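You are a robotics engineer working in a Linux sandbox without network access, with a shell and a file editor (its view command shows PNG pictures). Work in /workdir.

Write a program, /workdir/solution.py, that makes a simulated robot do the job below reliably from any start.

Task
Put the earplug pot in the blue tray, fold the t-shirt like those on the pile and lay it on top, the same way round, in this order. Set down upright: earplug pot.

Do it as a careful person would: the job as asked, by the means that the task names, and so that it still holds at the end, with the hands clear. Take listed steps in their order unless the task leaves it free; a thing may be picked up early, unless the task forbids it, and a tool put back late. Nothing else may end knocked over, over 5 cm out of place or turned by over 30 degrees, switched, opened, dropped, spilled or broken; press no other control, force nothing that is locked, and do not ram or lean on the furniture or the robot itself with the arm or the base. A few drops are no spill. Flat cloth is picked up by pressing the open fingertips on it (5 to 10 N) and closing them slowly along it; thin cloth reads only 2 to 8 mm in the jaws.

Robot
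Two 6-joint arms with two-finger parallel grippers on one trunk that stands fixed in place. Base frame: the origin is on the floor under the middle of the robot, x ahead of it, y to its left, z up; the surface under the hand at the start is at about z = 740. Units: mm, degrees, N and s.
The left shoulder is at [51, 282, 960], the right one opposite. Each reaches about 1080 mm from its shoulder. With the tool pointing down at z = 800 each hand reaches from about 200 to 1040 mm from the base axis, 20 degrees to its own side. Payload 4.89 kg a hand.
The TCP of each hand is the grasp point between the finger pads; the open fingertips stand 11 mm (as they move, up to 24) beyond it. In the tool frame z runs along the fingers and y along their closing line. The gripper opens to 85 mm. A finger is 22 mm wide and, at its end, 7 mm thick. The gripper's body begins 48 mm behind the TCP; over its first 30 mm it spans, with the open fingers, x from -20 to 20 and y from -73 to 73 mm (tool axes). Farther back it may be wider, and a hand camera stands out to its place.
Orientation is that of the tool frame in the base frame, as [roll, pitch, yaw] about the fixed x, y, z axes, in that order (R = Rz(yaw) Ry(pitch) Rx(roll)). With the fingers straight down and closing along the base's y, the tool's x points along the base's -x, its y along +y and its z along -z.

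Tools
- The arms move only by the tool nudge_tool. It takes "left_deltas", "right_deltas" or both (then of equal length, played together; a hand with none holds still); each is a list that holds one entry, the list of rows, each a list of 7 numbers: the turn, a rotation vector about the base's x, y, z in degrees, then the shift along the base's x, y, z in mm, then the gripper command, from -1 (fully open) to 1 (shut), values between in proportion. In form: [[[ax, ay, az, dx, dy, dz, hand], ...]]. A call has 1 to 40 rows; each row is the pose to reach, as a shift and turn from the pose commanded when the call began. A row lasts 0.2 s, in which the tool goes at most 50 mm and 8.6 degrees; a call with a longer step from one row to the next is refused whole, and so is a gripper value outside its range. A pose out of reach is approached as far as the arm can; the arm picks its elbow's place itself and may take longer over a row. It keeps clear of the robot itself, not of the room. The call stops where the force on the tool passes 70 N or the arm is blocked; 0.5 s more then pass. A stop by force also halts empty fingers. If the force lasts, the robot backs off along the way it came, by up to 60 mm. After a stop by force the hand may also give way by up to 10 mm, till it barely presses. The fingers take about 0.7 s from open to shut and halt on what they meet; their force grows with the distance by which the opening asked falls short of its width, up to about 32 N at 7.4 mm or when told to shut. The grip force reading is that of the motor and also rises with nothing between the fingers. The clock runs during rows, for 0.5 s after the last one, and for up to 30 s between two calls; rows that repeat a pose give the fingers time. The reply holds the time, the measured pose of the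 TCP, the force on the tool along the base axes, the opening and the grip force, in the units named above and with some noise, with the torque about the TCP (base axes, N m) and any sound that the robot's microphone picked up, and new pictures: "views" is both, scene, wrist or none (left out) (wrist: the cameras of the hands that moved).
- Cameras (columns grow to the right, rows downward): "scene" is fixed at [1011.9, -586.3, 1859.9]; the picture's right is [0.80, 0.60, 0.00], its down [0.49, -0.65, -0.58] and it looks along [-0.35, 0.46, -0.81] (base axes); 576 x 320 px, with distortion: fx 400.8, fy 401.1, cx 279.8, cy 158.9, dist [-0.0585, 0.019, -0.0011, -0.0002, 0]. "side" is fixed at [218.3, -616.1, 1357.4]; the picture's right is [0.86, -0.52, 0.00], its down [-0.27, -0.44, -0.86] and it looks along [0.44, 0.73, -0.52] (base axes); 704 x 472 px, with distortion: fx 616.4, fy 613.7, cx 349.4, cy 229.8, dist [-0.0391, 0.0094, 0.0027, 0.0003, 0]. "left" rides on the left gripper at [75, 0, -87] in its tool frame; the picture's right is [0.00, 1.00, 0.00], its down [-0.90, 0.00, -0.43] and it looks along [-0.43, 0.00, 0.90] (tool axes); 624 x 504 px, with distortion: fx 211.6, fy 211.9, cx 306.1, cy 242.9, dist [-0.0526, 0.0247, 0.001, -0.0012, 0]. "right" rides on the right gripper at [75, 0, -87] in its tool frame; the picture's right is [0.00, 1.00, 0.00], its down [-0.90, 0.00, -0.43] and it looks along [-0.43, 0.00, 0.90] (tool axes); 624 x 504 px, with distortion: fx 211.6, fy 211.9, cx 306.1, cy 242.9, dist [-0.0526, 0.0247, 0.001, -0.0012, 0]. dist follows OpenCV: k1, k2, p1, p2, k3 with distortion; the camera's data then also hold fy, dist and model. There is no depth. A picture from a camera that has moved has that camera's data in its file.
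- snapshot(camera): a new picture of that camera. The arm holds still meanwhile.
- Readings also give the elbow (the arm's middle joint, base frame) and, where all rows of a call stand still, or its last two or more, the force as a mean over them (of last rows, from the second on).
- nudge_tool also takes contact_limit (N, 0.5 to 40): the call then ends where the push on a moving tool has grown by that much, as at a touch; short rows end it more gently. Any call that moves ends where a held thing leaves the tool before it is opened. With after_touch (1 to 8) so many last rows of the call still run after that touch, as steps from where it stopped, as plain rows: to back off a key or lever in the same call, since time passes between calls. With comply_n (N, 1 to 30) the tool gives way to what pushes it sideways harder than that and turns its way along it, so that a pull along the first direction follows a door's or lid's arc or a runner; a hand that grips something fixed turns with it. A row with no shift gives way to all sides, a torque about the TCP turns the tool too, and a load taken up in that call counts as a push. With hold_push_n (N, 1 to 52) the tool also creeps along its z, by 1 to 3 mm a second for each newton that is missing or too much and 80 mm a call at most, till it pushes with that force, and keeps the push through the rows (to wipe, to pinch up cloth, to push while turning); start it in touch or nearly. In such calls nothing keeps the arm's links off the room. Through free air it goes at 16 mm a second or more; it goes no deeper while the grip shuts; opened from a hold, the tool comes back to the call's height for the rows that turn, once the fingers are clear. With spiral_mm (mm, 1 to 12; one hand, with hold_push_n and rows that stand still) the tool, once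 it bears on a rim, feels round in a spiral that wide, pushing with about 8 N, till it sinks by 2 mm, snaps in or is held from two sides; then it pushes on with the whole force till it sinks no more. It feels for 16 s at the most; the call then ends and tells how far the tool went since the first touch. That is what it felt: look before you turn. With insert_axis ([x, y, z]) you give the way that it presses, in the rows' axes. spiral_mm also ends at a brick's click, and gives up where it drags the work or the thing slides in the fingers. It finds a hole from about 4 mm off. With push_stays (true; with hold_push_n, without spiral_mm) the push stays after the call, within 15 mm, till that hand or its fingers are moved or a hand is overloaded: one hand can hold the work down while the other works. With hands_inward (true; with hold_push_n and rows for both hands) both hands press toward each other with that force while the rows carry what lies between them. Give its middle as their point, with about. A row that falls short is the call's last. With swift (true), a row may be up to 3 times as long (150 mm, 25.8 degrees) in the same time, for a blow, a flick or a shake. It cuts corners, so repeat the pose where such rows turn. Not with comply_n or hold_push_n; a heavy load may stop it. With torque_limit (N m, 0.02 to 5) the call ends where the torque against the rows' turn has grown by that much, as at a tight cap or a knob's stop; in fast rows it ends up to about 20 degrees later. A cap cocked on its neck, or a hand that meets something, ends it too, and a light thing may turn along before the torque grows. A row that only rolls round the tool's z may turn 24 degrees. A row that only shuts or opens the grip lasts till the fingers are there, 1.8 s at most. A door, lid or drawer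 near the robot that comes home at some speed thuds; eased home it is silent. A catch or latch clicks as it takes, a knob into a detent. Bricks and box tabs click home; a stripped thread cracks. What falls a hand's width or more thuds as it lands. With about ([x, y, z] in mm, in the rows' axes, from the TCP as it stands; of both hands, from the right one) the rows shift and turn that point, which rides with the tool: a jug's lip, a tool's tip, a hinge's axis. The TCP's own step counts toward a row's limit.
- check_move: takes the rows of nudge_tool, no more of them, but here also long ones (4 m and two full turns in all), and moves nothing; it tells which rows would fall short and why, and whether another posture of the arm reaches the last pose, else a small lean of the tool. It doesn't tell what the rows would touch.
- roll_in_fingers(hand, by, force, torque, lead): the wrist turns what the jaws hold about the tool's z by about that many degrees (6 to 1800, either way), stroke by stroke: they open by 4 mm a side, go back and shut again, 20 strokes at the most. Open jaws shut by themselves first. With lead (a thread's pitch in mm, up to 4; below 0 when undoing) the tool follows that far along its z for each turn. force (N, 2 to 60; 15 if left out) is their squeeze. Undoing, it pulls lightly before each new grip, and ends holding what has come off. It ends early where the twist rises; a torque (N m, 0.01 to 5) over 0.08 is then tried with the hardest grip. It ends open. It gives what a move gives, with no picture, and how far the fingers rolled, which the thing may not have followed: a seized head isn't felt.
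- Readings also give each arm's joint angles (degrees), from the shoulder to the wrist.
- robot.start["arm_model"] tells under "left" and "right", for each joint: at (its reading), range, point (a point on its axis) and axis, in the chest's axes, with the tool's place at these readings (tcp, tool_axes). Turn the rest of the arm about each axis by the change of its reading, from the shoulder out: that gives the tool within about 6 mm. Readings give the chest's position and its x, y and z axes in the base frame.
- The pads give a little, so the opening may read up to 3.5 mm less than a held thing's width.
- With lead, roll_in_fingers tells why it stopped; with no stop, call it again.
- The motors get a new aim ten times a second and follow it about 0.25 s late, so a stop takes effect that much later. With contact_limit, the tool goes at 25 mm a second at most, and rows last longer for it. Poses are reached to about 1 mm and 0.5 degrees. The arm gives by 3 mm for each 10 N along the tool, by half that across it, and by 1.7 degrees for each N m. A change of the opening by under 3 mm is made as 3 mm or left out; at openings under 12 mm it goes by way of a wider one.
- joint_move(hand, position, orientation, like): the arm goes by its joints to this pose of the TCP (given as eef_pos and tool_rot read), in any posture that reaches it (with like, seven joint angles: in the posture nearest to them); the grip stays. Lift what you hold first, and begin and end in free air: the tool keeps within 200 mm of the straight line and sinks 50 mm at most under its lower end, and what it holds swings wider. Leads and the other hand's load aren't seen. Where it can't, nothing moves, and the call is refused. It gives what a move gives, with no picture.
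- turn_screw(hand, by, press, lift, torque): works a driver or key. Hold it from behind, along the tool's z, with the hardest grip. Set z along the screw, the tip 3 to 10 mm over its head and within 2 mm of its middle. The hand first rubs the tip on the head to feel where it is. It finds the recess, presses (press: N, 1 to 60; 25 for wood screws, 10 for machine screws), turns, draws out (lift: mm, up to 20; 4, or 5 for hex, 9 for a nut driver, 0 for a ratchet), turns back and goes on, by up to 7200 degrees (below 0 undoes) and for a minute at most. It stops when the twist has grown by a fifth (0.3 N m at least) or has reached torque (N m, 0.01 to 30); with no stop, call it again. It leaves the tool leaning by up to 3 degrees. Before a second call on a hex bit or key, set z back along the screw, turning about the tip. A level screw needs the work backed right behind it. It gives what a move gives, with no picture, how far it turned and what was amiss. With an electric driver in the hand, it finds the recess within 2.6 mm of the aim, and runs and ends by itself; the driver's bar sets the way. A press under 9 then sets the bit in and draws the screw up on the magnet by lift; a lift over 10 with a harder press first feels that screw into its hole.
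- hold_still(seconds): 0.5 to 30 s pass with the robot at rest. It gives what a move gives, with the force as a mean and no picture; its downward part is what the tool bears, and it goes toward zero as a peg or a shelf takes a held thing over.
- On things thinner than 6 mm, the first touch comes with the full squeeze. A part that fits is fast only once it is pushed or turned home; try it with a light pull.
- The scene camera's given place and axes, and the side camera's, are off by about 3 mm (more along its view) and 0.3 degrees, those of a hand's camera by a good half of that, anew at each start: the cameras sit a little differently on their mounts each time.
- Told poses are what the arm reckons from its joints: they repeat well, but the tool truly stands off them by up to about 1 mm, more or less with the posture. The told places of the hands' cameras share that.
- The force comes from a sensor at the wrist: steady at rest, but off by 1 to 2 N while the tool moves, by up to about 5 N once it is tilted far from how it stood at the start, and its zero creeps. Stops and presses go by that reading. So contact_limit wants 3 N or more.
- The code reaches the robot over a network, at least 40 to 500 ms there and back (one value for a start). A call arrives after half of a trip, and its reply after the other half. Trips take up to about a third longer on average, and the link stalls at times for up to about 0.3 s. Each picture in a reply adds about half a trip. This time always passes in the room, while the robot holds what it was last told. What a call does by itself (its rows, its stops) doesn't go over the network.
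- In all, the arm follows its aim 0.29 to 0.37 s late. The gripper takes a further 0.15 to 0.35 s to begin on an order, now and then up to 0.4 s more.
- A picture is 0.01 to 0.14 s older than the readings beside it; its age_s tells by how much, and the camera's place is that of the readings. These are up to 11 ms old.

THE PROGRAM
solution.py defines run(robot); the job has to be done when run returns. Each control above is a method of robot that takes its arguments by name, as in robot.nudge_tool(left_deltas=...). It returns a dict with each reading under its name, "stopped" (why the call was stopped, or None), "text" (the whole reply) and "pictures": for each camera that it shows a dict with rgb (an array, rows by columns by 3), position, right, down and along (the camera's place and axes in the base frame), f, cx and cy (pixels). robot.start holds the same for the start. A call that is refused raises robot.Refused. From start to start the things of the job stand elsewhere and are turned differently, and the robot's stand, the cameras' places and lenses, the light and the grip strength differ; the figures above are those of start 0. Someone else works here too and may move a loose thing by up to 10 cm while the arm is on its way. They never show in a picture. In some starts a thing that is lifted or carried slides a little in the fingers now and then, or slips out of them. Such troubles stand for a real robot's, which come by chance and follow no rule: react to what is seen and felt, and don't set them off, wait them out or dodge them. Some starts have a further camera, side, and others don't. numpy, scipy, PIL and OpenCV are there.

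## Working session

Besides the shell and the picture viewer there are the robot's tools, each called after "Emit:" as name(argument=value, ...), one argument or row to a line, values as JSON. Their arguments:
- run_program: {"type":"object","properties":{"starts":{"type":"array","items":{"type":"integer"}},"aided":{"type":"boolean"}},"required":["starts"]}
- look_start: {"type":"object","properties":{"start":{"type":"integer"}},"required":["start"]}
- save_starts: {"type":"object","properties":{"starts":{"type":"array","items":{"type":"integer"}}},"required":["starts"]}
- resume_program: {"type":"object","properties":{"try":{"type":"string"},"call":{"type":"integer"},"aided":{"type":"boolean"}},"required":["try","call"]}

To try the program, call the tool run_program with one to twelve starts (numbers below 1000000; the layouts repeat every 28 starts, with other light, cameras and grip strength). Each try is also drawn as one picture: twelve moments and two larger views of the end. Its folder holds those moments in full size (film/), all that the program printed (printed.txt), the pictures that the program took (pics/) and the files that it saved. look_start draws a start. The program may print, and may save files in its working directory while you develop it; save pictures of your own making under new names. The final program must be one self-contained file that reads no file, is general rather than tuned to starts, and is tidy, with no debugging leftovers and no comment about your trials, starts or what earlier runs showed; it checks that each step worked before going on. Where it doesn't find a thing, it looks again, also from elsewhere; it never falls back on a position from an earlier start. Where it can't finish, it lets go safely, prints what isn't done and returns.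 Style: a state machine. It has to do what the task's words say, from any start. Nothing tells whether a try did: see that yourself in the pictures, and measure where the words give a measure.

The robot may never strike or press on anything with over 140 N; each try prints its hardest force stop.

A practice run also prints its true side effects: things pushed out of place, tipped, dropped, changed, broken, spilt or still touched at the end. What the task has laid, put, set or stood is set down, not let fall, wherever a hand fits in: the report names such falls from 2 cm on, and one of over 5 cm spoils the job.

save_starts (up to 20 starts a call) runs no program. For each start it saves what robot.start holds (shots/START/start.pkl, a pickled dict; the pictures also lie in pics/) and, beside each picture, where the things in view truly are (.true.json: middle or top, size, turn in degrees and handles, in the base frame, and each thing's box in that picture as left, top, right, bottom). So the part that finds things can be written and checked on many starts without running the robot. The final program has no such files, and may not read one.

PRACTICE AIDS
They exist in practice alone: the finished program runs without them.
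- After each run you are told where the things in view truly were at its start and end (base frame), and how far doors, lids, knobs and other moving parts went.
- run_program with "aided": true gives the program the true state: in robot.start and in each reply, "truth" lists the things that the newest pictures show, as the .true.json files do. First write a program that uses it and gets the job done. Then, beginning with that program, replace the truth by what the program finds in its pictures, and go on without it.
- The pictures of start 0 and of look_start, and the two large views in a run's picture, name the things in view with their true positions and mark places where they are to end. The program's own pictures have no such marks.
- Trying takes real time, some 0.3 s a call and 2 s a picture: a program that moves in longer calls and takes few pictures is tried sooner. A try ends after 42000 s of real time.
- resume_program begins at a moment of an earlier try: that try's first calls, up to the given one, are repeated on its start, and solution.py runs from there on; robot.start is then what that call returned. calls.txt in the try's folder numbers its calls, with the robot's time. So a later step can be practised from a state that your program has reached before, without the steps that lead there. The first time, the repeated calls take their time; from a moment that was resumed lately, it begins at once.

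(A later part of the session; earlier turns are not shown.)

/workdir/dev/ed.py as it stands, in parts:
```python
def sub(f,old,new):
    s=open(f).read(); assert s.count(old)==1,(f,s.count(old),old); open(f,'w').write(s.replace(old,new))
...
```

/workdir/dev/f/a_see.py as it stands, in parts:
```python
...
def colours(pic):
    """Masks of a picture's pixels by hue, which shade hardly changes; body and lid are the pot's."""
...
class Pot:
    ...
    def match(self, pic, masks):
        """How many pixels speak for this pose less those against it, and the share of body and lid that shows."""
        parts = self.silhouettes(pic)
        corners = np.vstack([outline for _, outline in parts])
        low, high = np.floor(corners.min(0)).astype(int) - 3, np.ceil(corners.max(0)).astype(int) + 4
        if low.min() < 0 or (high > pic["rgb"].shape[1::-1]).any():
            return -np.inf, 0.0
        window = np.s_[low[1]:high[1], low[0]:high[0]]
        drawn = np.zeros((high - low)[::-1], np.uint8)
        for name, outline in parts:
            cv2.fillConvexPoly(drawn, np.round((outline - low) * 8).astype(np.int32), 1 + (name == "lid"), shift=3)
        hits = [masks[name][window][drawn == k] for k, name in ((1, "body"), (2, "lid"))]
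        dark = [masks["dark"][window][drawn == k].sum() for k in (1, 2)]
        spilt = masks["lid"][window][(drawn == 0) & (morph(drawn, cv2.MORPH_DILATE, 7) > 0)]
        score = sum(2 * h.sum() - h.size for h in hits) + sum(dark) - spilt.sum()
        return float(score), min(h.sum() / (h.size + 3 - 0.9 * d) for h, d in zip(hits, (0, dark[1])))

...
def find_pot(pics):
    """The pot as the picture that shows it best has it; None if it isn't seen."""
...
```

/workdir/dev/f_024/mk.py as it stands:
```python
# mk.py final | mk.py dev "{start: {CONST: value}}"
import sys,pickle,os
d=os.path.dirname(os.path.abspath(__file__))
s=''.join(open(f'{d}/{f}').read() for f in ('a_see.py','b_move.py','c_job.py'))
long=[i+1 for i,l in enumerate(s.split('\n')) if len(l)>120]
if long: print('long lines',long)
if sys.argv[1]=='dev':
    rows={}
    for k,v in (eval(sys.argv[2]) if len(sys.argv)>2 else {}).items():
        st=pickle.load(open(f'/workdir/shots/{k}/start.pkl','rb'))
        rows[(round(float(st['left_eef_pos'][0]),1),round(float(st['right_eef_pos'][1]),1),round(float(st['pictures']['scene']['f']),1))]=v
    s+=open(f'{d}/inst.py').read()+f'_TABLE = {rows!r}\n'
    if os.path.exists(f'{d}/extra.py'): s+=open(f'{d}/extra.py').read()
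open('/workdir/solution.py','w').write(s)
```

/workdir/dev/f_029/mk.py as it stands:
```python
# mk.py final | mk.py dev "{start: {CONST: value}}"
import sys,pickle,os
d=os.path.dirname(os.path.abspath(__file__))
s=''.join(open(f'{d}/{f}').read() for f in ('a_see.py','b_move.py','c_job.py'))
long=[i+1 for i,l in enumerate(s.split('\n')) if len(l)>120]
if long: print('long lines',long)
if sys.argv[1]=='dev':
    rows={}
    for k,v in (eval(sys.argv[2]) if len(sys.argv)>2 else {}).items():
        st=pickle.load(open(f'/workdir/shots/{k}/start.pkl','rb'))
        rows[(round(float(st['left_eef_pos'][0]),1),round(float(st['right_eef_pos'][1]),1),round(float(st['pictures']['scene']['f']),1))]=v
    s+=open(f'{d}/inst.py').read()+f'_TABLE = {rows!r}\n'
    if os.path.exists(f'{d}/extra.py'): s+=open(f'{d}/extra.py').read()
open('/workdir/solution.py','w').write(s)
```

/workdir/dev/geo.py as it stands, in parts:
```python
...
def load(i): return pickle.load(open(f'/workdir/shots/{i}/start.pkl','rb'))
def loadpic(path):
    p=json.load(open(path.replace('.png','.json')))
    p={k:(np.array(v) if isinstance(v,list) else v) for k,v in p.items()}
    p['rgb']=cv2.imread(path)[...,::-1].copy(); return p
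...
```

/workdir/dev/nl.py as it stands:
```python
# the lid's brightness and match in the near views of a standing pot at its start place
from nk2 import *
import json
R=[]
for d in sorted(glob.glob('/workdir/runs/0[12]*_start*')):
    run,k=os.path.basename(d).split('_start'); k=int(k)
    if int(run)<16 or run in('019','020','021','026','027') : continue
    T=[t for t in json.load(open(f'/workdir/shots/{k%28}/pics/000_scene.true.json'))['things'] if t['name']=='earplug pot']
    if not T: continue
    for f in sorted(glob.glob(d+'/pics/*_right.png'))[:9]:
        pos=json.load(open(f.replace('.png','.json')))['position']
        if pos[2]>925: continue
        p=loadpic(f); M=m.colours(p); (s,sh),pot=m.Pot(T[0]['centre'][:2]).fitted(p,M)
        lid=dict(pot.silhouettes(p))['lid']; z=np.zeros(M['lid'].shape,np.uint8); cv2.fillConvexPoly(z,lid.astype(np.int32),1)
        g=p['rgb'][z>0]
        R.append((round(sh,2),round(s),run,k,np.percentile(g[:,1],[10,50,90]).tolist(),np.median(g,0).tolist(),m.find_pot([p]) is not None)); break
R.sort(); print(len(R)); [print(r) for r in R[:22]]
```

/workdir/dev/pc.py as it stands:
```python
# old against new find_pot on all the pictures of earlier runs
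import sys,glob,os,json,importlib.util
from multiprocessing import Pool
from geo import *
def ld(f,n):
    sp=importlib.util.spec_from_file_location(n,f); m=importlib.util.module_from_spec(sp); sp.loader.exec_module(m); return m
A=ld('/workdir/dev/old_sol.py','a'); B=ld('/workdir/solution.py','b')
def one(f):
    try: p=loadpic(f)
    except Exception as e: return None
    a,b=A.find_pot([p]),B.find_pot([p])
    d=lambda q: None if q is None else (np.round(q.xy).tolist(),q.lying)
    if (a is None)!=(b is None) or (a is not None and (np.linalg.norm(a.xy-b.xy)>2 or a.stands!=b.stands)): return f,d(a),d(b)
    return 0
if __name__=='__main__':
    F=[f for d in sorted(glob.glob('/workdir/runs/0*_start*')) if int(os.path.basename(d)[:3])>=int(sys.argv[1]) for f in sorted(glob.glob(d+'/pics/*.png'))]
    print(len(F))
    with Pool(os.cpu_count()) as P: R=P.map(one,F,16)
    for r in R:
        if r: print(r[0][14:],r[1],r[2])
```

View /workdir/dev/o.png

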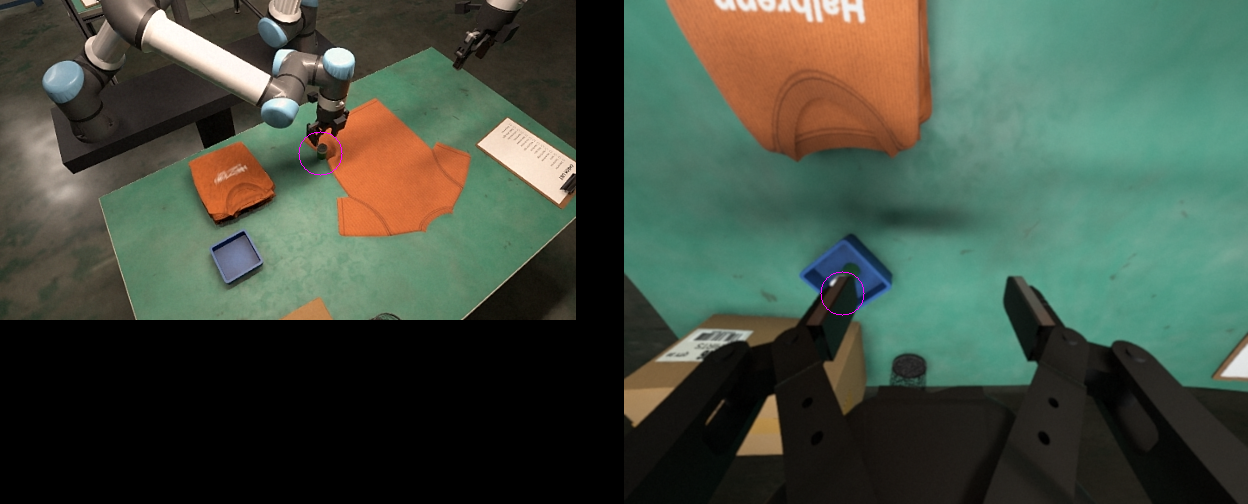

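```bash
cd /workdir/dev; cat > pc2.py <<'E'
# detections that are neither at the start place nor in the tray
import sys,glob,os,json,importlib.util
from multiprocessing import Pool
from geo import *
from pc import B
def truth(k):
    T={}
    for f in glob.glob(f'/workdir/shots/{k%28}/pics/*.true.json'):
        for t in json.load(open(f))['things']: T[t['name']]=t
    return np.array(T['earplug pot']['centre'][:2]),np.array(T['tray']['top'][:2])
def one(f):
    k=int(f.split('_start')[1].split('/')[0]); a,t=truth(k)
    try: p=loadpic(f)
    except Exception as e: return None
    b=B.find_pot([p])
    if b is None: return 0
    if not b.stands or min(np.linalg.norm(b.xy-a)-25,np.linalg.norm(b.xy-t)-50)>0: return f,np.round(b.xy),b.lying,np.round(b.match(p,B.colours(p)),2),a,t
    return 1
if __name__=='__main__':
    F=[f for d in sorted(glob.glob('/workdir/runs/0*_start*')) if int(os.path.basename(d)[:3]) in (14,15,16,17,18,21,23,24,29) for f in sorted(glob.glob(d+'/pics/*.png'))]
    print(len(F))
    with Pool(os.cpu_count()) as P: R=P.map(one,F,16)
    print(sum(r==1 for r in R))
    for r in R:
        if r and r!=1: print(r[0][14:],*r[1:])
E
time timeout 560 python pc2.py; tail -25 /workdir/runs/029_start45/calls.txt | cut -c1-150
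```

```text
4356
3001
014_start28/pics/004_right.png [ 830. -128.] None [9.77e+02 6.00e-01] [800. -77.] [ 749. -209.]
014_start29/pics/010_right.png [757.  24.] 172 [2.205e+03 8.000e-01] [820.  -6.] [ 698. -205.]
014_start29/pics/011_right.png [757.  21.] 172 [1.991e+03 8.400e-01] [820.  -6.] [ 698. -205.]
014_start29/pics/011_scene.png [766.  19.] 160 [72.    0.58] [820.  -6.] [ 698. -205.]
014_start29/pics/012_right.png [757.  22.] 172 [2.392e+03 8.500e-01] [820.  -6.] [ 698. -205.]
014_start29/pics/020_right.png [536. 202.] 292 [1.494e+03 7.300e-01] [820.  -6.] [ 698. -205.]
014_start29/pics/020_scene.png [541. 200.] 290 [92.    0.57] [820.  -6.] [ 698. -205.]
014_start29/pics/021_left.png [539. 199.] 290 [467.     0.65] [820.  -6.] [ 698. -205.]
014_start29/pics/021_scene.png [545. 202.] 280 [45.    0.45] [820.  -6.] [ 698. -205.]
014_start29/pics/022_right.png [533. 209.] 304 [7.93e+02 5.70e-01] [820.  -6.] [ 698. -205.]
014_start29/pics/023_right.png [532. 212.] 280 [6.2e+02 5.6e-01] [820.  -6.] [ 698. -205.]
014_start29/pics/031_right.png [535. 192.] None [3.056e+03 7.500e-01] [820.  -6.] [ 698. -205.]
014_start29/pics/034_left.png [536. 187.] None [262.     0.33] [820.  -6.] [ 698. -205.]
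014_start29/pics/034_right.png [536. 197.] None [438.     0.49] [820.  -6.] [ 698. -205.]
014_start29/pics/035_right.png [534. 193.] None [1.456e+03 5.200e-01] [820.  -6.] [ 698. -205.]
014_start29/pics/035_scene.png [538. 192.] None [77.    0.45] [820.  -6.] [ 698. -205.]
014_start29/pics/036_right.png [534. 193.] None [1.441e+03 4.900e-01] [820.  -6.] [ 698. -205.]
014_start29/pics/036_scene.png [538. 191.] None [73.    0.41] [820.  -6.] [ 698. -205.]
014_start29/pics/037_right.png [534. 194.] None [1.396e+03 5.200e-01] [820.  -6.] [ 698. -205.]
014_start29/pics/037_scene.png [539. 191.] None [89.    0.47] [820.  -6.] [ 698. -205.]
014_start29/pics/038_right.png [533. 194.] None [1.434e+03 5.300e-01] [820.  -6.] [ 698. -205.]
014_start29/pics/038_scene.png [538. 192.] None [84.    0.41] [820.  -6.] [ 698. -205.]
014_start29/pics/039_right.png [533. 194.] None [1.423e+03 5.300e-01] [820.  -6.] [ 698. -205.]
014_start29/pics/039_scene.png [539. 192.] None [89.    0.46] [820.  -6.] [ 698. -205.]
014_start31/pics/009_right.png [592. -73.] 120 [9.51e+02 8.40e-01] [ 638. -101.] [ 863. -170.]
014_start31/pics/009_scene.png [ 212. -146.] 280 [21.   0.4] [ 638. -101.] [ 863. -170.]
014_start31/pics/010_right.png [595. -71.] 126 [1.732e+03 7.800e-01] [ 638. -101.] [ 863. -170.]
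014_start31/pics/010_scene.png [597. -75.] 130 [119.     0.73] [ 638. -101.] [ 863. -170.]
014_start31/pics/011_right.png [595. -71.] 126 [2.227e+03 8.000e-01] [ 638. -101.] [ 863. -170.]
014_start31/pics/019_right.png [575. 150.] 242 [1.849e+03 8.100e-01] [ 638. -101.] [ 863. -170.]
014_start31/pics/019_scene.png [579. 148.] 238 [109.     0.55] [ 638. -101.] [ 863. -170.]
014_start31/pics/020_right.png [576. 151.] 240 [1.979e+03 8.100e-01] [ 638. -101.] [ 863. -170.]
014_start31/pics/020_scene.png [579. 150.] 232 [109.     0.52] [ 638. -101.] [ 863. -170.]
014_start31/pics/021_right.png [575. 151.] 242 [2.402e+03 7.800e-01] [ 638. -101.] [ 863. -170.]
014_start31/pics/029_right.png [576. 152.] 292 [1.935e+03 8.000e-01] [ 638. -101.] [ 863. -170.]
014_start31/pics/029_scene.png [581. 154.] 272 [84.    0.38] [ 638. -101.] [ 863. -170.]
014_start31/pics/030_right.png [574. 158.] 280 [6.77e+02 5.10e-01] [ 638. -101.] [ 863. -170.]
014_start31/pics/031_right.png [570. 160.] 304 [232.     0.45] [ 638. -101.] [ 863. -170.]
014_start31/pics/032_left.png [577. 155.] 288 [302.     0.61] [ 638. -101.] [ 863. -170.]
014_start31/pics/032_right.png [577. 152.] 288 [120.     0.48] [ 638. -101.] [ 863. -170.]
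014_start31/pics/033_right.png [572. 160.] 284 [6.62e+02 5.10e-01] [ 638. -101.] [ 863. -170.]
014_start31/pics/033_scene.png [578. 152.] 294 [31.    0.41] [ 638. -101.] [ 863. -170.]
014_start31/pics/034_left.png [577. 155.] 288 [314.     0.61] [ 638. -101.] [ 863. -170.]
014_start31/pics/034_right.png [575. 150.] 296 [191.     0.53] [ 638. -101.] [ 863. -170.]
014_start31/pics/035_right.png [573. 159.] 284 [6.5e+02 5.0e-01] [ 638. -101.] [ 863. -170.]
014_start31/pics/035_scene.png [577. 154.] 298 [24.    0.41] [ 638. -101.] [ 863. -170.]
014_start31/pics/036_left.png [578. 155.] 288 [320.     0.61] [ 638. -101.] [ 863. -170.]
014_start31/pics/036_right.png [575. 151.] 292 [108.     0.46] [ 638. -101.] [ 863. -170.]
014_start31/pics/037_right.png [573. 159.] 284 [6.67e+02 5.00e-01] [ 638. -101.] [ 863. -170.]
014_start31/pics/037_scene.png [578. 152.] 296 [32.    0.33] [ 638. -101.] [ 863. -170.]
014_start31/pics/038_left.png [576. 154.] 288 [268.     0.59] [ 638. -101.] [ 863. -170.]
014_start31/pics/038_right.png [574. 149.] 296 [335.     0.59] [ 638. -101.] [ 863. -170.]
014_start31/pics/039_right.png [572. 159.] 286 [6.77e+02 5.10e-01] [ 638. -101.] [ 863. -170.]
014_start31/pics/039_scene.png [576. 151.] 304 [38.    0.36] [ 638. -101.] [ 863. -170.]
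014_start31/pics/040_left.png [577. 155.] 288 [297.    0.6] [ 638. -101.] [ 863. -170.]
014_start31/pics/040_right.png [574. 149.] 296 [234.     0.58] [ 638. -101.] [ 863. -170.]
014_start31/pics/041_right.png [571. 157.] 304 [7.56e+02 4.90e-01] [ 638. -101.] [ 863. -170.]
014_start31/pics/042_left.png [576. 155.] 290 [311.     0.61] [ 638. -101.] [ 863. -170.]
014_start31/pics/042_right.png [574. 149.] 300 [392.     0.59] [ 638. -101.] [ 863. -170.]
014_start31/pics/043_right.png [572. 159.] 286 [6.63e+02 5.10e-01] [ 638. -101.] [ 863. -170.]
014_start31/pics/043_scene.png [577. 152.] 296 [35.    0.36] [ 638. -101.] [ 863. -170.]
014_start31/pics/044_left.png [576. 155.] 288 [271.    0.6] [ 638. -101.] [ 863. -170.]
014_start31/pics/044_right.png [577. 153.] 288 [126.     0.48] [ 638. -101.] [ 863. -170.]
014_start31/pics/045_right.png [573. 159.] 284 [6.92e+02 5.00e-01] [ 638. -101.] [ 863. -170.]
014_start31/pics/045_scene.png [577. 153.] 296 [36.    0.36] [ 638. -101.] [ 863. -170.]
014_start31/pics/046_left.png [578. 155.] 290 [300.     0.61] [ 638. -101.] [ 863. -170.]
014_start31/pics/046_right.png [574. 149.] 300 [201.     0.56] [ 638. -101.] [ 863. -170.]
014_start32/pics/009_right.png [ 840. -250.] 280 [1.03e+03 9.00e-01] [803. -99.] [ 819. -235.]
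014_start32/pics/009_scene.png [ 840. -255.] 280 [120.     0.83] [803. -99.] [ 819. -235.]
014_start32/pics/010_right.png [ 839. -242.] 280 [1.06e+03 7.50e-01] [803. -99.] [ 819. -235.]
014_start32/pics/010_scene.png [ 840. -255.] 280 [136.     0.82] [803. -99.] [ 819. -235.]
014_start32/pics/011_right.png [ 839. -242.] 280 [1.528e+03 7.500e-01] [803. -99.] [ 819. -235.]
014_start32/pics/019_right.png [557. 199.] 294 [1.827e+03 8.100e-01] [803. -99.] [ 819. -235.]
014_start32/pics/019_scene.png [556. 193.] 300 [73.    0.54] [803. -99.] [ 819. -235.]
014_start32/pics/020_right.png [552. 205.] 304 [9.54e+02 5.90e-01] [803. -99.] [ 819. -235.]
014_start32/pics/020_scene.png [562. 190.] 320 [32.    0.53] [803. -99.] [ 819. -235.]
014_start32/pics/021_right.png [556. 205.] 290 [5.83e+02 5.80e-01] [803. -99.] [ 819. -235.]
014_start32/pics/022_left.png [557. 199.] 296 [344.    0.6] [803. -99.] [ 819. -235.]
014_start32/pics/022_scene.png [557. 193.] 308 [27.    0.51] [803. -99.] [ 819. -235.]
014_start32/pics/023_right.png [556. 200.] 300 [1.326e+03 5.700e-01] [803. -99.] [ 819. -235.]
014_start32/pics/023_scene.png [557. 191.] 292 [32.    0.52] [803. -99.] [ 819. -235.]
014_start32/pics/024_left.png [557. 199.] 296 [349.     0.61] [803. -99.] [ 819. -235.]
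014_start32/pics/025_right.png [551. 206.] 304 [8.98e+02 5.60e-01] [803. -99.] [ 819. -235.]
014_start32/pics/025_scene.png [559. 192.] 304 [30.    0.54] [803. -99.] [ 819. -235.]
014_start32/pics/026_left.png [557. 199.] 296 [362.     0.61] [803. -99.] [ 819. -235.]
014_start32/pics/026_scene.png [557. 193.] 304 [33.    0.53] [803. -99.] [ 819. -235.]
014_start32/pics/027_right.png [553. 205.] 304 [9.14e+02 5.80e-01] [803. -99.] [ 819. -235.]
014_start32/pics/027_scene.png [560. 194.] 292 [31.    0.52] [803. -99.] [ 819. -235.]
014_start32/pics/028_left.png [557. 199.] 296 [323.     0.59] [803. -99.] [ 819. -235.]
014_start32/pics/029_right.png [553. 205.] 304 [9.31e+02 5.80e-01] [803. -99.] [ 819. -235.]
014_start32/pics/029_scene.png [558. 194.] 286 [22.    0.48] [803. -99.] [ 819. -235.]
014_start32/pics/030_left.png [557. 199.] 296 [346.    0.6] [803. -99.] [ 819. -235.]
014_start32/pics/030_scene.png [556. 193.] 304 [25.   0.5] [803. -99.] [ 819. -235.]
014_start32/pics/031_right.png [551. 206.] 304 [8.62e+02 5.60e-01] [803. -99.] [ 819. -235.]
014_start32/pics/031_scene.png [558. 195.] 284 [26.    0.51] [803. -99.] [ 819. -235.]
014_start32/pics/032_left.png [557. 199.] 292 [321.    0.6] [803. -99.] [ 819. -235.]
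014_start32/pics/032_right.png [554. 200.] 284 [90.    0.41] [803. -99.] [ 819. -235.]
014_start32/pics/032_scene.png [557. 193.] 300 [21.    0.48] [803. -99.] [ 819. -235.]
014_start32/pics/033_right.png [557. 203.] 288 [1.144e+03 5.300e-01] [803. -99.] [ 819. -235.]
014_start32/pics/033_scene.png [558. 193.] 284 [22.   0.5] [803. -99.] [ 819. -235.]
014_start32/pics/034_left.png [557. 199.] 296 [336.    0.6] [803. -99.] [ 819. -235.]
014_start32/pics/034_scene.png [556. 192.] 302 [35.    0.52] [803. -99.] [ 819. -235.]
014_start32/pics/035_right.png [553. 205.] 304 [9.14e+02 5.80e-01] [803. -99.] [ 819. -235.]
014_start32/pics/035_scene.png [556. 194.] 292 [36.    0.52] [803. -99.] [ 819. -235.]
014_start32/pics/036_left.png [557. 199.] 296 [349.    0.6] [803. -99.] [ 819. -235.]
014_start32/pics/036_scene.png [557. 193.] 302 [32.    0.52] [803. -99.] [ 819. -235.]
014_start32/pics/037_right.png [553. 206.] 304 [8.98e+02 5.70e-01] [803. -99.] [ 819. -235.]
014_start32/pics/038_left.png [557. 199.] 296 [305.     0.58] [803. -99.] [ 819. -235.]
014_start32/pics/038_scene.png [556. 193.] 296 [29.    0.51] [803. -99.] [ 819. -235.]
014_start32/pics/039_right.png [551. 210.] 286 [418.    0.5] [803. -99.] [ 819. -235.]
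014_start32/pics/039_scene.png [558. 192.] 292 [27.    0.51] [803. -99.] [ 819. -235.]
014_start32/pics/040_left.png [557. 199.] 296 [355.     0.61] [803. -99.] [ 819. -235.]
014_start32/pics/040_right.png [553. 196.] 282 [232.     0.48] [803. -99.] [ 819. -235.]
014_start32/pics/041_right.png [552. 206.] 304 [9.42e+02 5.70e-01] [803. -99.] [ 819. -235.]
014_start32/pics/041_scene.png [555. 194.] 292 [32.    0.52] [803. -99.] [ 819. -235.]
014_start32/pics/042_left.png [558. 199.] 294 [325.    0.6] [803. -99.] [ 819. -235.]
014_start32/pics/042_scene.png [556. 195.] 300 [23.    0.49] [803. -99.] [ 819. -235.]
014_start34/pics/010_right.png [795. -82.] 152 [1.09e+03 6.80e-01] [ 853. -108.] [ 770. -310.]
014_start34/pics/010_scene.png [ 801. -104.] 154 [62.    0.73] [ 853. -108.] [ 770. -310.]
014_start34/pics/011_right.png [795. -81.] 152 [1.769e+03 7.900e-01] [ 853. -108.] [ 770. -310.]
014_start34/pics/011_scene.png [ 802. -102.] 156 [87.    0.76] [ 853. -108.] [ 770. -310.]
014_start34/pics/012_right.png [795. -81.] 154 [2.211e+03 7.900e-01] [ 853. -108.] [ 770. -310.]
014_start34/pics/020_right.png [649.  78.] 270 [1.508e+03 7.100e-01] [ 853. -108.] [ 770. -310.]
014_start34/pics/020_scene.png [647.  52.] 260 [48.    0.62] [ 853. -108.] [ 770. -310.]
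014_start34/pics/021_right.png [646.  86.] 284 [9.41e+02 5.30e-01] [ 853. -108.] [ 770. -310.]
014_start34/pics/021_scene.png [653.  52.] 276 [34.   0.6] [ 853. -108.] [ 770. -310.]
014_start34/pics/022_right.png [644.  86.] 288 [9.75e+02 4.80e-01] [ 853. -108.] [ 770. -310.]
014_start34/pics/030_right.png [647.  73.] None [2.039e+03 5.700e-01] [ 853. -108.] [ 770. -310.]
014_start34/pics/031_scene.png [651.  52.] None [54.    0.51] [ 853. -108.] [ 770. -310.]
014_start34/pics/032_scene.png [649.  49.] None [49.    0.59] [ 853. -108.] [ 770. -310.]
014_start34/pics/033_scene.png [651.  54.] None [56.    0.56] [ 853. -108.] [ 770. -310.]
014_start34/pics/034_scene.png [651.  53.] None [64.   0.6] [ 853. -108.] [ 770. -310.]
014_start37/pics/010_right.png [820. -95.] 314 [1.699e+03 6.700e-01] [789. -69.] [ 771. -194.]
014_start37/pics/010_scene.png [820. -94.] 308 [199.    0.5] [789. -69.] [ 771. -194.]
014_start37/pics/011_left.png [ 820. -101.] 312 [371.     0.83] [789. -69.] [ 771. -194.]
014_start37/pics/011_right.png [820. -95.] 320 [182.     0.68] [789. -69.] [ 771. -194.]
014_start37/pics/011_scene.png [821. -94.] 308 [217.     0.63] [789. -69.] [ 771. -194.]
014_start37/pics/012_right.png [820. -96.] 316 [1.882e+03 8.600e-01] [789. -69.] [ 771. -194.]
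014_start37/pics/012_scene.png [822. -94.] 310 [209.     0.59] [789. -69.] [ 771. -194.]
014_start37/pics/013_right.png [821. -95.] 316 [2.306e+03 8.600e-01] [789. -69.] [ 771. -194.]
014_start37/pics/021_right.png [520. 196.] 300 [1.529e+03 7.600e-01] [789. -69.] [ 771. -194.]
014_start37/pics/021_scene.png [522. 195.] 300 [186.    0.6] [789. -69.] [ 771. -194.]
014_start37/pics/022_scene.png [527. 201.] 282 [96.    0.53] [789. -69.] [ 771. -194.]
014_start37/pics/023_right.png [518. 204.] 304 [1.083e+03 5.800e-01] [789. -69.] [ 771. -194.]
014_start37/pics/023_scene.png [521. 194.] 304 [189.     0.62] [789. -69.] [ 771. -194.]
014_start37/pics/024_scene.png [527. 200.] 282 [104.     0.54] [789. -69.] [ 771. -194.]
014_start37/pics/025_scene.png [526. 199.] 290 [105.     0.56] [789. -69.] [ 771. -194.]
014_start37/pics/026_left.png [522. 193.] 296 [172.     0.59] [789. -69.] [ 771. -194.]
014_start37/pics/026_right.png [517. 199.] 304 [148.     0.48] [789. -69.] [ 771. -194.]
014_start37/pics/026_scene.png [526. 199.] 292 [117.     0.58] [789. -69.] [ 771. -194.]
014_start37/pics/027_right.png [521. 202.] 296 [1.199e+03 5.500e-01] [789. -69.] [ 771. -194.]
014_start37/pics/027_scene.png [522. 193.] 304 [188.     0.61] [789. -69.] [ 771. -194.]
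014_start37/pics/028_scene.png [527. 200.] 282 [101.     0.54] [789. -69.] [ 771. -194.]
014_start37/pics/029_scene.png [525. 199.] 290 [106.     0.55] [789. -69.] [ 771. -194.]
014_start37/pics/030_left.png [521. 194.] 296 [173.     0.59] [789. -69.] [ 771. -194.]
014_start37/pics/030_right.png [517. 199.] 300 [301.     0.59] [789. -69.] [ 771. -194.]
014_start37/pics/030_scene.png [525. 194.] 308 [130.     0.66] [789. -69.] [ 771. -194.]
014_start37/pics/031_right.png [521. 201.] 296 [1.188e+03 5.200e-01] [789. -69.] [ 771. -194.]
014_start37/pics/031_scene.png [522. 194.] 304 [196.     0.62] [789. -69.] [ 771. -194.]
014_start37/pics/032_right.png [521. 205.] 300 [1.03e+03 6.80e-01] [789. -69.] [ 771. -194.]
014_start37/pics/040_right.png [524. 193.] None [1.984e+03 4.500e-01] [789. -69.] [ 771. -194.]
014_start37/pics/040_scene.png [521. 195.] None [145.     0.59] [789. -69.] [ 771. -194.]
014_start37/pics/041_scene.png [518. 195.] None [226.     0.65] [789. -69.] [ 771. -194.]
014_start37/pics/042_scene.png [522. 193.] None [155.     0.59] [789. -69.] [ 771. -194.]
014_start37/pics/043_right.png [520. 196.] None [467.    0.7] [789. -69.] [ 771. -194.]
< truncated lines 168-468 >
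...     0.86] [820.  -6.] [ 698. -205.]
021_start29/pics/010_right.png [796. -66.] 252 [1.942e+03 8.000e-01] [820.  -6.] [ 698. -205.]
021_start29/pics/010_scene.png [805. -71.] 250 [125.     0.65] [820.  -6.] [ 698. -205.]
021_start29/pics/011_left.png [798. -71.] 260 [447.     0.81] [820.  -6.] [ 698. -205.]
021_start29/pics/011_right.png [798. -66.] 252 [1.641e+03 7.500e-01] [820.  -6.] [ 698. -205.]
021_start29/pics/012_right.png [799. -66.] 252 [2.112e+03 7.600e-01] [820.  -6.] [ 698. -205.]
021_start29/pics/020_right.png [537. 198.] 296 [1.442e+03 7.100e-01] [820.  -6.] [ 698. -205.]
021_start29/pics/020_scene.png [543. 199.] 284 [40.    0.41] [820.  -6.] [ 698. -205.]
021_start29/pics/021_left.png [536. 192.] 300 [602.     0.77] [820.  -6.] [ 698. -205.]
021_start29/pics/021_scene.png [541. 198.] 294 [36.    0.43] [820.  -6.] [ 698. -205.]
021_start29/pics/022_left.png [538. 193.] 298 [693.     0.83] [820.  -6.] [ 698. -205.]
021_start29/pics/022_right.png [535. 198.] 296 [1.498e+03 7.100e-01] [820.  -6.] [ 698. -205.]
021_start29/pics/022_scene.png [543. 200.] 284 [34.    0.39] [820.  -6.] [ 698. -205.]
021_start29/pics/023_right.png [537. 198.] 296 [1.752e+03 6.900e-01] [820.  -6.] [ 698. -205.]
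021_start29/pics/032_right.png [536. 194.] None [1.173e+03 3.400e-01] [820.  -6.] [ 698. -205.]
021_start29/pics/032_scene.png [538. 194.] None [31.    0.34] [820.  -6.] [ 698. -205.]
021_start29/pics/036_left.png [536. 192.] None [414.     0.76] [820.  -6.] [ 698. -205.]
021_start29/pics/036_right.png [534. 197.] None [1.465e+03 5.300e-01] [820.  -6.] [ 698. -205.]
021_start29/pics/036_scene.png [537. 194.] None [38.    0.42] [820.  -6.] [ 698. -205.]
021_start29/pics/037_right.png [535. 198.] None [1.864e+03 6.600e-01] [820.  -6.] [ 698. -205.]
021_start29/pics/041_right.png [ 750. -212.] None [1.361e+03 9.300e-01] [820.  -6.] [ 698. -205.]
021_start31/pics/009_right.png [620. -80.] None [7.99e+02 5.10e-01] [ 638. -101.] [ 863. -170.]
021_start31/pics/009_scene.png [ 205. -140.] 278 [30.    0.45] [ 638. -101.] [ 863. -170.]
021_start31/pics/010_right.png [619. -80.] None [1.362e+03 5.400e-01] [ 638. -101.] [ 863. -170.]
021_start31/pics/011_right.png [618. -80.] None [1.722e+03 6.100e-01] [ 638. -101.] [ 863. -170.]
021_start32/pics/009_right.png [ 814. -223.] 92 [1.154e+03 9.300e-01] [803. -99.] [ 819. -235.]
021_start32/pics/010_right.png [ 813. -218.] 94 [1.321e+03 7.800e-01] [803. -99.] [ 819. -235.]
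021_start32/pics/010_scene.png [ 810. -233.] 92 [96.    0.51] [803. -99.] [ 819. -235.]
021_start32/pics/011_right.png [ 813. -218.] 94 [1.685e+03 7.900e-01] [803. -99.] [ 819. -235.]
021_start32/pics/019_right.png [514. 158.] 332 [1.714e+03 8.200e-01] [803. -99.] [ 819. -235.]
021_start32/pics/019_scene.png [515. 154.] 334 [86.    0.65] [803. -99.] [ 819. -235.]
021_start32/pics/020_left.png [514. 163.] 328 [162.     0.52] [803. -99.] [ 819. -235.]
021_start32/pics/020_right.png [515. 158.] 334 [1.7e+03 8.1e-01] [803. -99.] [ 819. -235.]
021_start32/pics/020_scene.png [514. 155.] 336 [80.    0.65] [803. -99.] [ 819. -235.]
021_start32/pics/021_right.png [514. 158.] 332 [2.334e+03 8.500e-01] [803. -99.] [ 819. -235.]
021_start32/pics/029_right.png [512. 159.] 292 [1.623e+03 8.200e-01] [803. -99.] [ 819. -235.]
021_start32/pics/030_left.png [514. 158.] 290 [689.     0.78] [803. -99.] [ 819. -235.]
021_start32/pics/030_right.png [513. 162.] 292 [1.598e+03 7.400e-01] [803. -99.] [ 819. -235.]
021_start32/pics/030_scene.png [514. 158.] 290 [44.    0.57] [803. -99.] [ 819. -235.]
021_start32/pics/031_right.png [511. 163.] 294 [2.096e+03 7.900e-01] [803. -99.] [ 819. -235.]
021_start32/pics/040_right.png [517. 159.] None [1.348e+03 3.000e-01] [803. -99.] [ 819. -235.]
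021_start32/pics/040_scene.png [508. 149.] None [44.    0.43] [803. -99.] [ 819. -235.]
021_start32/pics/041_left.png [517. 156.] None [387.     0.65] [803. -99.] [ 819. -235.]
021_start32/pics/041_right.png [515. 159.] None [1.556e+03 7.000e-01] [803. -99.] [ 819. -235.]
021_start32/pics/041_scene.png [514. 150.] None [102.     0.58] [803. -99.] [ 819. -235.]
021_start32/pics/042_right.png [516. 160.] None [1.615e+03 7.500e-01] [803. -99.] [ 819. -235.]
021_start32/pics/046_right.png [ 870. -243.] None [1.377e+03 9.400e-01] [803. -99.] [ 819. -235.]
021_start35/pics/010_right.png [ 844. -269.] None [5.46e+02 5.30e-01] [ 898. -224.] [ 803. -370.]
021_start35/pics/010_scene.png [ 843. -269.] None [103.     0.47] [ 898. -224.] [ 803. -370.]
021_start36/pics/009_right.png [702. 113.] 110 [9.54e+02 8.20e-01] [739.  54.] [ 910. -103.]
021_start36/pics/009_scene.png [701. 105.] 116 [162.     0.72] [739.  54.] [ 910. -103.]
021_start36/pics/010_left.png [702. 102.] 116 [198.     0.62] [739.  54.] [ 910. -103.]
021_start36/pics/010_right.png [702. 112.] 116 [1.319e+03 7.300e-01] [739.  54.] [ 910. -103.]
021_start36/pics/010_scene.png [700. 105.] 112 [217.     0.79] [739.  54.] [ 910. -103.]
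021_start36/pics/011_right.png [702. 111.] 116 [1.947e+03 7.600e-01] [739.  54.] [ 910. -103.]
021_start36/pics/019_right.png [610. 142.] 232 [1.469e+03 7.400e-01] [739.  54.] [ 910. -103.]
021_start36/pics/019_scene.png [606. 135.] 234 [168.     0.74] [739.  54.] [ 910. -103.]
021_start36/pics/020_left.png [607. 132.] 236 [564.     0.83] [739.  54.] [ 910. -103.]
021_start36/pics/020_right.png [610. 141.] 232 [1.557e+03 7.400e-01] [739.  54.] [ 910. -103.]
021_start36/pics/020_scene.png [607. 136.] 232 [169.     0.74] [739.  54.] [ 910. -103.]
021_start36/pics/021_right.png [610. 142.] 236 [2.049e+03 7.600e-01] [739.  54.] [ 910. -103.]
021_start36/pics/029_right.png [610. 139.] 288 [1.224e+03 7.200e-01] [739.  54.] [ 910. -103.]
021_start36/pics/029_scene.png [608. 132.] 292 [171.     0.75] [739.  54.] [ 910. -103.]
021_start36/pics/030_left.png [609. 128.] 288 [543.     0.83] [739.  54.] [ 910. -103.]
021_start36/pics/030_right.png [609. 138.] 288 [1.207e+03 7.100e-01] [739.  54.] [ 910. -103.]
021_start36/pics/030_scene.png [609. 133.] 292 [164.     0.73] [739.  54.] [ 910. -103.]
021_start36/pics/031_right.png [609. 138.] 288 [1.674e+03 7.500e-01] [739.  54.] [ 910. -103.]
021_start36/pics/040_right.png [610. 138.] None [1.383e+03 5.100e-01] [739.  54.] [ 910. -103.]
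021_start36/pics/040_scene.png [606. 137.] None [138.     0.67] [739.  54.] [ 910. -103.]
021_start36/pics/041_left.png [607. 130.] None [453.     0.68] [739.  54.] [ 910. -103.]
021_start36/pics/041_right.png [610. 141.] None [1.601e+03 6.200e-01] [739.  54.] [ 910. -103.]
021_start36/pics/041_scene.png [608. 135.] None [166.     0.62] [739.  54.] [ 910. -103.]
021_start36/pics/042_right.png [611. 141.] None [1.922e+03 6.600e-01] [739.  54.] [ 910. -103.]
021_start36/pics/046_right.png [956. -81.] None [1.788e+03 8.800e-01] [739.  54.] [ 910. -103.]
021_start36/pics/046_scene.png [ 894. -155.] None [139.     0.49] [739.  54.] [ 910. -103.]
021_start37/pics/016_scene.png [ 729. -223.] None [368.     0.78] [789. -69.] [ 771. -194.]
021_start38/pics/002_scene.png [ 682. -212.] None [88.    0.57] [ 686. -187.] [ 916. -151.]
021_start38/pics/010_right.png [ 888. -141.] 96 [1.153e+03 9.000e-01] [ 686. -187.] [ 916. -151.]
021_start38/pics/010_scene.png [ 889. -174.] 92 [97.   0.6] [ 686. -187.] [ 916. -151.]
021_start38/pics/011_right.png [ 890. -148.] 94 [2.097e+03 9.200e-01] [ 686. -187.] [ 916. -151.]
021_start38/pics/011_scene.png [ 887. -177.] 96 [105.     0.68] [ 686. -187.] [ 916. -151.]
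021_start38/pics/012_right.png [ 888. -145.] 94 [1.859e+03 8.100e-01] [ 686. -187.] [ 916. -151.]
021_start38/pics/015_right.png [ 889. -146.] 92 [1.17e+03 7.80e-01] [ 686. -187.] [ 916. -151.]
021_start38/pics/015_scene.png [ 888. -178.] 92 [108.    0.7] [ 686. -187.] [ 916. -151.]
021_start38/pics/016_right.png [ 889. -145.] 94 [1.515e+03 8.000e-01] [ 686. -187.] [ 916. -151.]
021_start38/pics/016_scene.png [ 889. -176.] 94 [116.     0.72] [ 686. -187.] [ 916. -151.]
021_start38/pics/017_right.png [ 890. -147.] 94 [1.909e+03 8.000e-01] [ 686. -187.] [ 916. -151.]
021_start38/pics/020_right.png [ 890. -147.] 94 [1.138e+03 7.800e-01] [ 686. -187.] [ 916. -151.]
021_start38/pics/020_scene.png [ 889. -178.] 98 [111.     0.68] [ 686. -187.] [ 916. -151.]
021_start38/pics/021_right.png [ 889. -146.] 92 [1.525e+03 8.000e-01] [ 686. -187.] [ 916. -151.]
021_start38/pics/021_scene.png [ 888. -178.] 92 [111.     0.69] [ 686. -187.] [ 916. -151.]
021_start38/pics/022_right.png [ 891. -147.] 94 [1.927e+03 8.100e-01] [ 686. -187.] [ 916. -151.]
021_start38/pics/025_right.png [ 888. -146.] 92 [1.14e+03 7.70e-01] [ 686. -187.] [ 916. -151.]
021_start38/pics/025_scene.png [ 887. -177.] 96 [110.     0.69] [ 686. -187.] [ 916. -151.]
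021_start38/pics/026_right.png [ 888. -145.] 94 [1.563e+03 8.100e-01] [ 686. -187.] [ 916. -151.]
021_start38/pics/026_scene.png [ 888. -178.] 96 [114.     0.69] [ 686. -187.] [ 916. -151.]
021_start38/pics/027_right.png [ 889. -146.] 94 [1.961e+03 8.200e-01] [ 686. -187.] [ 916. -151.]
021_start38/pics/030_right.png [ 890. -145.] 92 [1.145e+03 7.700e-01] [ 686. -187.] [ 916. -151.]
021_start38/pics/030_scene.png [ 890. -179.] 98 [100.     0.67] [ 686. -187.] [ 916. -151.]
021_start38/pics/031_right.png [ 890. -147.] 94 [1.571e+03 8.100e-01] [ 686. -187.] [ 916. -151.]
021_start38/pics/031_scene.png [ 890. -177.] 98 [110.     0.66] [ 686. -187.] [ 916. -151.]
021_start38/pics/032_right.png [ 890. -147.] 98 [1.87e+03 8.00e-01] [ 686. -187.] [ 916. -151.]
021_start38/pics/035_right.png [ 901. -144.] 96 [1.659e+03 9.200e-01] [ 686. -187.] [ 916. -151.]
021_start38/pics/035_scene.png [ 899. -175.] 98 [87.    0.66] [ 686. -187.] [ 916. -151.]
021_start38/pics/036_left.png [ 902. -154.] 92 [295.     0.64] [ 686. -187.] [ 916. -151.]
021_start38/pics/036_right.png [ 899. -144.] 94 [2.084e+03 9.100e-01] [ 686. -187.] [ 916. -151.]
021_start38/pics/036_scene.png [ 896. -171.] 92 [103.     0.66] [ 686. -187.] [ 916. -151.]
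021_start38/pics/037_right.png [ 900. -143.] 96 [1.688e+03 7.600e-01] [ 686. -187.] [ 916. -151.]
021_start38/pics/040_right.png [ 904. -140.] 100 [1.651e+03 9.200e-01] [ 686. -187.] [ 916. -151.]
021_start38/pics/040_scene.png [ 900. -167.] 100 [107.     0.65] [ 686. -187.] [ 916. -151.]
021_start38/pics/041_left.png [ 905. -153.] 92 [257.     0.64] [ 686. -187.] [ 916. -151.]
021_start38/pics/041_right.png [ 903. -141.] 100 [2.03e+03 8.90e-01] [ 686. -187.] [ 916. -151.]
021_start38/pics/041_scene.png [ 900. -168.] 100 [113.     0.65] [ 686. -187.] [ 916. -151.]
021_start38/pics/042_right.png [ 902. -140.] 100 [2.484e+03 8.800e-01] [ 686. -187.] [ 916. -151.]
021_start38/pics/050_right.png [534.  50.] 220 [1.525e+03 7.500e-01] [ 686. -187.] [ 916. -151.]
021_start38/pics/050_scene.png [529.  30.] None [44.    0.57] [ 686. -187.] [ 916. -151.]
021_start38/pics/051_right.png [532.  51.] 224 [1.539e+03 7.200e-01] [ 686. -187.] [ 916. -151.]
021_start38/pics/051_scene.png [529.  31.] None [45.    0.56] [ 686. -187.] [ 916. -151.]
021_start38/pics/052_right.png [533.  51.] 224 [1.92e+03 7.20e-01] [ 686. -187.] [ 916. -151.]
021_start38/pics/060_right.png [532.  51.] 274 [1.266e+03 6.700e-01] [ 686. -187.] [ 916. -151.]
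021_start38/pics/060_scene.png [530.  36.] 262 [25.    0.62] [ 686. -187.] [ 916. -151.]
021_start38/pics/061_left.png [531.  51.] 308 [325.     0.45] [ 686. -187.] [ 916. -151.]
021_start38/pics/061_right.png [532.  50.] 276 [1.245e+03 6.400e-01] [ 686. -187.] [ 916. -151.]
021_start38/pics/061_scene.png [526.  35.] 268 [35.    0.64] [ 686. -187.] [ 916. -151.]
021_start38/pics/062_right.png [533.  51.] 272 [1.525e+03 6.500e-01] [ 686. -187.] [ 916. -151.]
021_start38/pics/071_right.png [533.  48.] None [1.351e+03 4.700e-01] [ 686. -187.] [ 916. -151.]
021_start38/pics/071_scene.png [528.  29.] None [47.    0.45] [ 686. -187.] [ 916. -151.]
021_start38/pics/072_right.png [533.  50.] None [1.018e+03 7.100e-01] [ 686. -187.] [ 916. -151.]
021_start38/pics/072_scene.png [526.  31.] None [25.    0.52] [ 686. -187.] [ 916. -151.]
021_start38/pics/073_right.png [533.  50.] None [1.258e+03 7.500e-01] [ 686. -187.] [ 916. -151.]
023_start62/pics/008_scene.png [ 811. -380.] None [71.    0.54] [ 853. -108.] [ 770. -310.]
023_start65/pics/003_scene.png [726. -93.] None [91.    0.49] [789. -69.] [ 771. -194.]
023_start65/pics/004_right.png [724. -94.] None [1.464e+03 5.400e-01] [789. -69.] [ 771. -194.]
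023_start65/pics/004_scene.png [726. -94.] None [199.     0.59] [789. -69.] [ 771. -194.]
023_start65/pics/005_right.png [723. -95.] None [1.864e+03 5.600e-01] [789. -69.] [ 771. -194.]
023_start84/pics/008_scene.png [ 789. -245.] None [77.   0.6] [800. -77.] [ 749. -209.]
023_start94/pics/008_right.png [ 972. -147.] None [1.853e+03 9.400e-01] [ 686. -187.] [ 916. -151.]
024_start16/pics/003_left.png [920. -25.] None [320.     0.74] [861. -18.] [ 900. -129.]
024_start16/pics/003_right.png [917. -27.] None [1.515e+03 7.800e-01] [861. -18.] [ 900. -129.]
024_start16/pics/004_left.png [937. -26.] None [320.     0.73] [861. -18.] [ 900. -129.]
024_start16/pics/004_right.png [935. -32.] None [1.636e+03 7.300e-01] [861. -18.] [ 900. -129.]
024_start16/pics/004_scene.png [938. -33.] None [106.    0.4] [861. -18.] [ 900. -129.]
024_start16/pics/005_left.png [936. -27.] None [301.     0.72] [861. -18.] [ 900. -129.]
024_start16/pics/005_right.png [935. -32.] None [1.615e+03 7.500e-01] [861. -18.] [ 900. -129.]
024_start16/pics/005_scene.png [937. -36.] None [129.     0.54] [861. -18.] [ 900. -129.]
024_start16/pics/006_right.png [935. -32.] None [1.984e+03 7.600e-01] [861. -18.] [ 900. -129.]
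024_start16/pics/010_right.png [ 951. -109.] None [1.793e+03 9.300e-01] [861. -18.] [ 900. -129.]
024_start22/pics/008_scene.png [ 800. -334.] None [27.    0.45] [ 867. -132.] [ 804. -275.]
029_start122/pics/008_right.png [ 973. -144.] None [1.882e+03 9.500e-01] [ 686. -187.] [ 916. -151.]
029_start122/pics/009_right.png [ 971. -140.] None [1.841e+03 9.100e-01] [ 686. -187.] [ 916. -151.]
029_start42/pics/008_scene.png [ 841. -218.] None [94.    0.68] [601. -70.] [ 792. -148.]
029_start44/pics/014_right.png [ 951. -123.] None [1.887e+03 8.700e-01] [861. -18.] [ 900. -129.]
029_start44/pics/014_scene.png [ 846. -168.] None [320.     0.87] [861. -18.] [ 900. -129.]
029_start50/pics/008_scene.png [ 811. -325.] None [67.    0.49] [ 867. -132.] [ 804. -275.]
029_start97/pics/009_scene.png [ 823. -438.] None [31.   0.4] [ 827. -234.] [ 824. -369.]
24 74.3 s nudge_tool
25 77.8 s nudge_tool
26 79.8 s nudge_tool
27 84.7 s nudge_tool
28 89.3 s nudge_tool
29 93.2 s nudge_tool
30 98.3 s nudge_tool
31 105.4 s nudge_tool
32 108.4 s nudge_tool
33 112.4 s nudge_tool
34 116.5 s nudge_tool
35 119.3 s nudge_tool
36 124.0 s nudge_tool
37 128.3 s nudge_tool
38 134.3 s nudge_tool
39 136.3 s nudge_tool
40 139.7 s nudge_tool
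41 141.1 s nudge_tool
42 143.2 s nudge_tool
43 146.6 s nudge_tool
44 148.2 s nudge_tool
45 151.9 s nudge_tool
46 152.3 s snapshot
47 154.6 s nudge_tool
48 157.5 s nudge_tool
real	1m17.167s
user	2m10.397s
sys	0m14.044s
```

```bash
cd /workdir/dev; python - <<'E'
from ed import *
sub('f/a_see.py','''        """How many pixels speak for this pose less those against it, and the share of body and lid that shows."""
''','''        """How many pixels speak for this pose less those against it, and the share of body and lid that shows.

        The lid mirrors what is over it, so its dark pixels hardly count against it.
        """
''')
E
python f/mk.py final; ls f; python t_all.py | tail -20; python nl.py | head -6 | cut -c1-160; for s in 1 2; do timeout 250 python sim2.py 6 $s | tail -4 | cut -c1-200; done
```

```text
a_see.py
b_move.py
c_job.py
extra_lay.py
extra_tip.py
extra_tipfull.py
inst.py
mk.py
12 3 shirt 42 180
17 3 shirt 25 175
32 3 shirt 25 177
38 3 pot (array([ -3., -21.]), None)
63 3 shirt 26 171
84 3 shirt 44 150
76
82
(np.float64(0.0), -2733, '022', 32, [123.10000000000002, 134.0, 141.0], [92.0, 134.0, 107.0], True)
(np.float64(0.0), -2661, '022', 119, [151.0, 161.0, 167.0], [100.0, 161.0, 129.0], True)
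(np.float64(0.0), -2537, '024', 16, [99.0, 120.0, 135.0], [80.0, 120.0, 89.0], True)
(np.float64(0.0), -1502, '017', 40, [13.0, 38.0, 93.0], [21.0, 38.0, 27.0], True)
(np.float64(0.0), -357, '023', 65, [12.0, 25.0, 45.200000000000045], [33.0, 25.0, 20.0], True)
1 hem [439. 338.] 1 pile [ 521. -149.] -3 Done.
2 hem [413. 356.] 3 pile [ 576. -210.] -3 Done.
```

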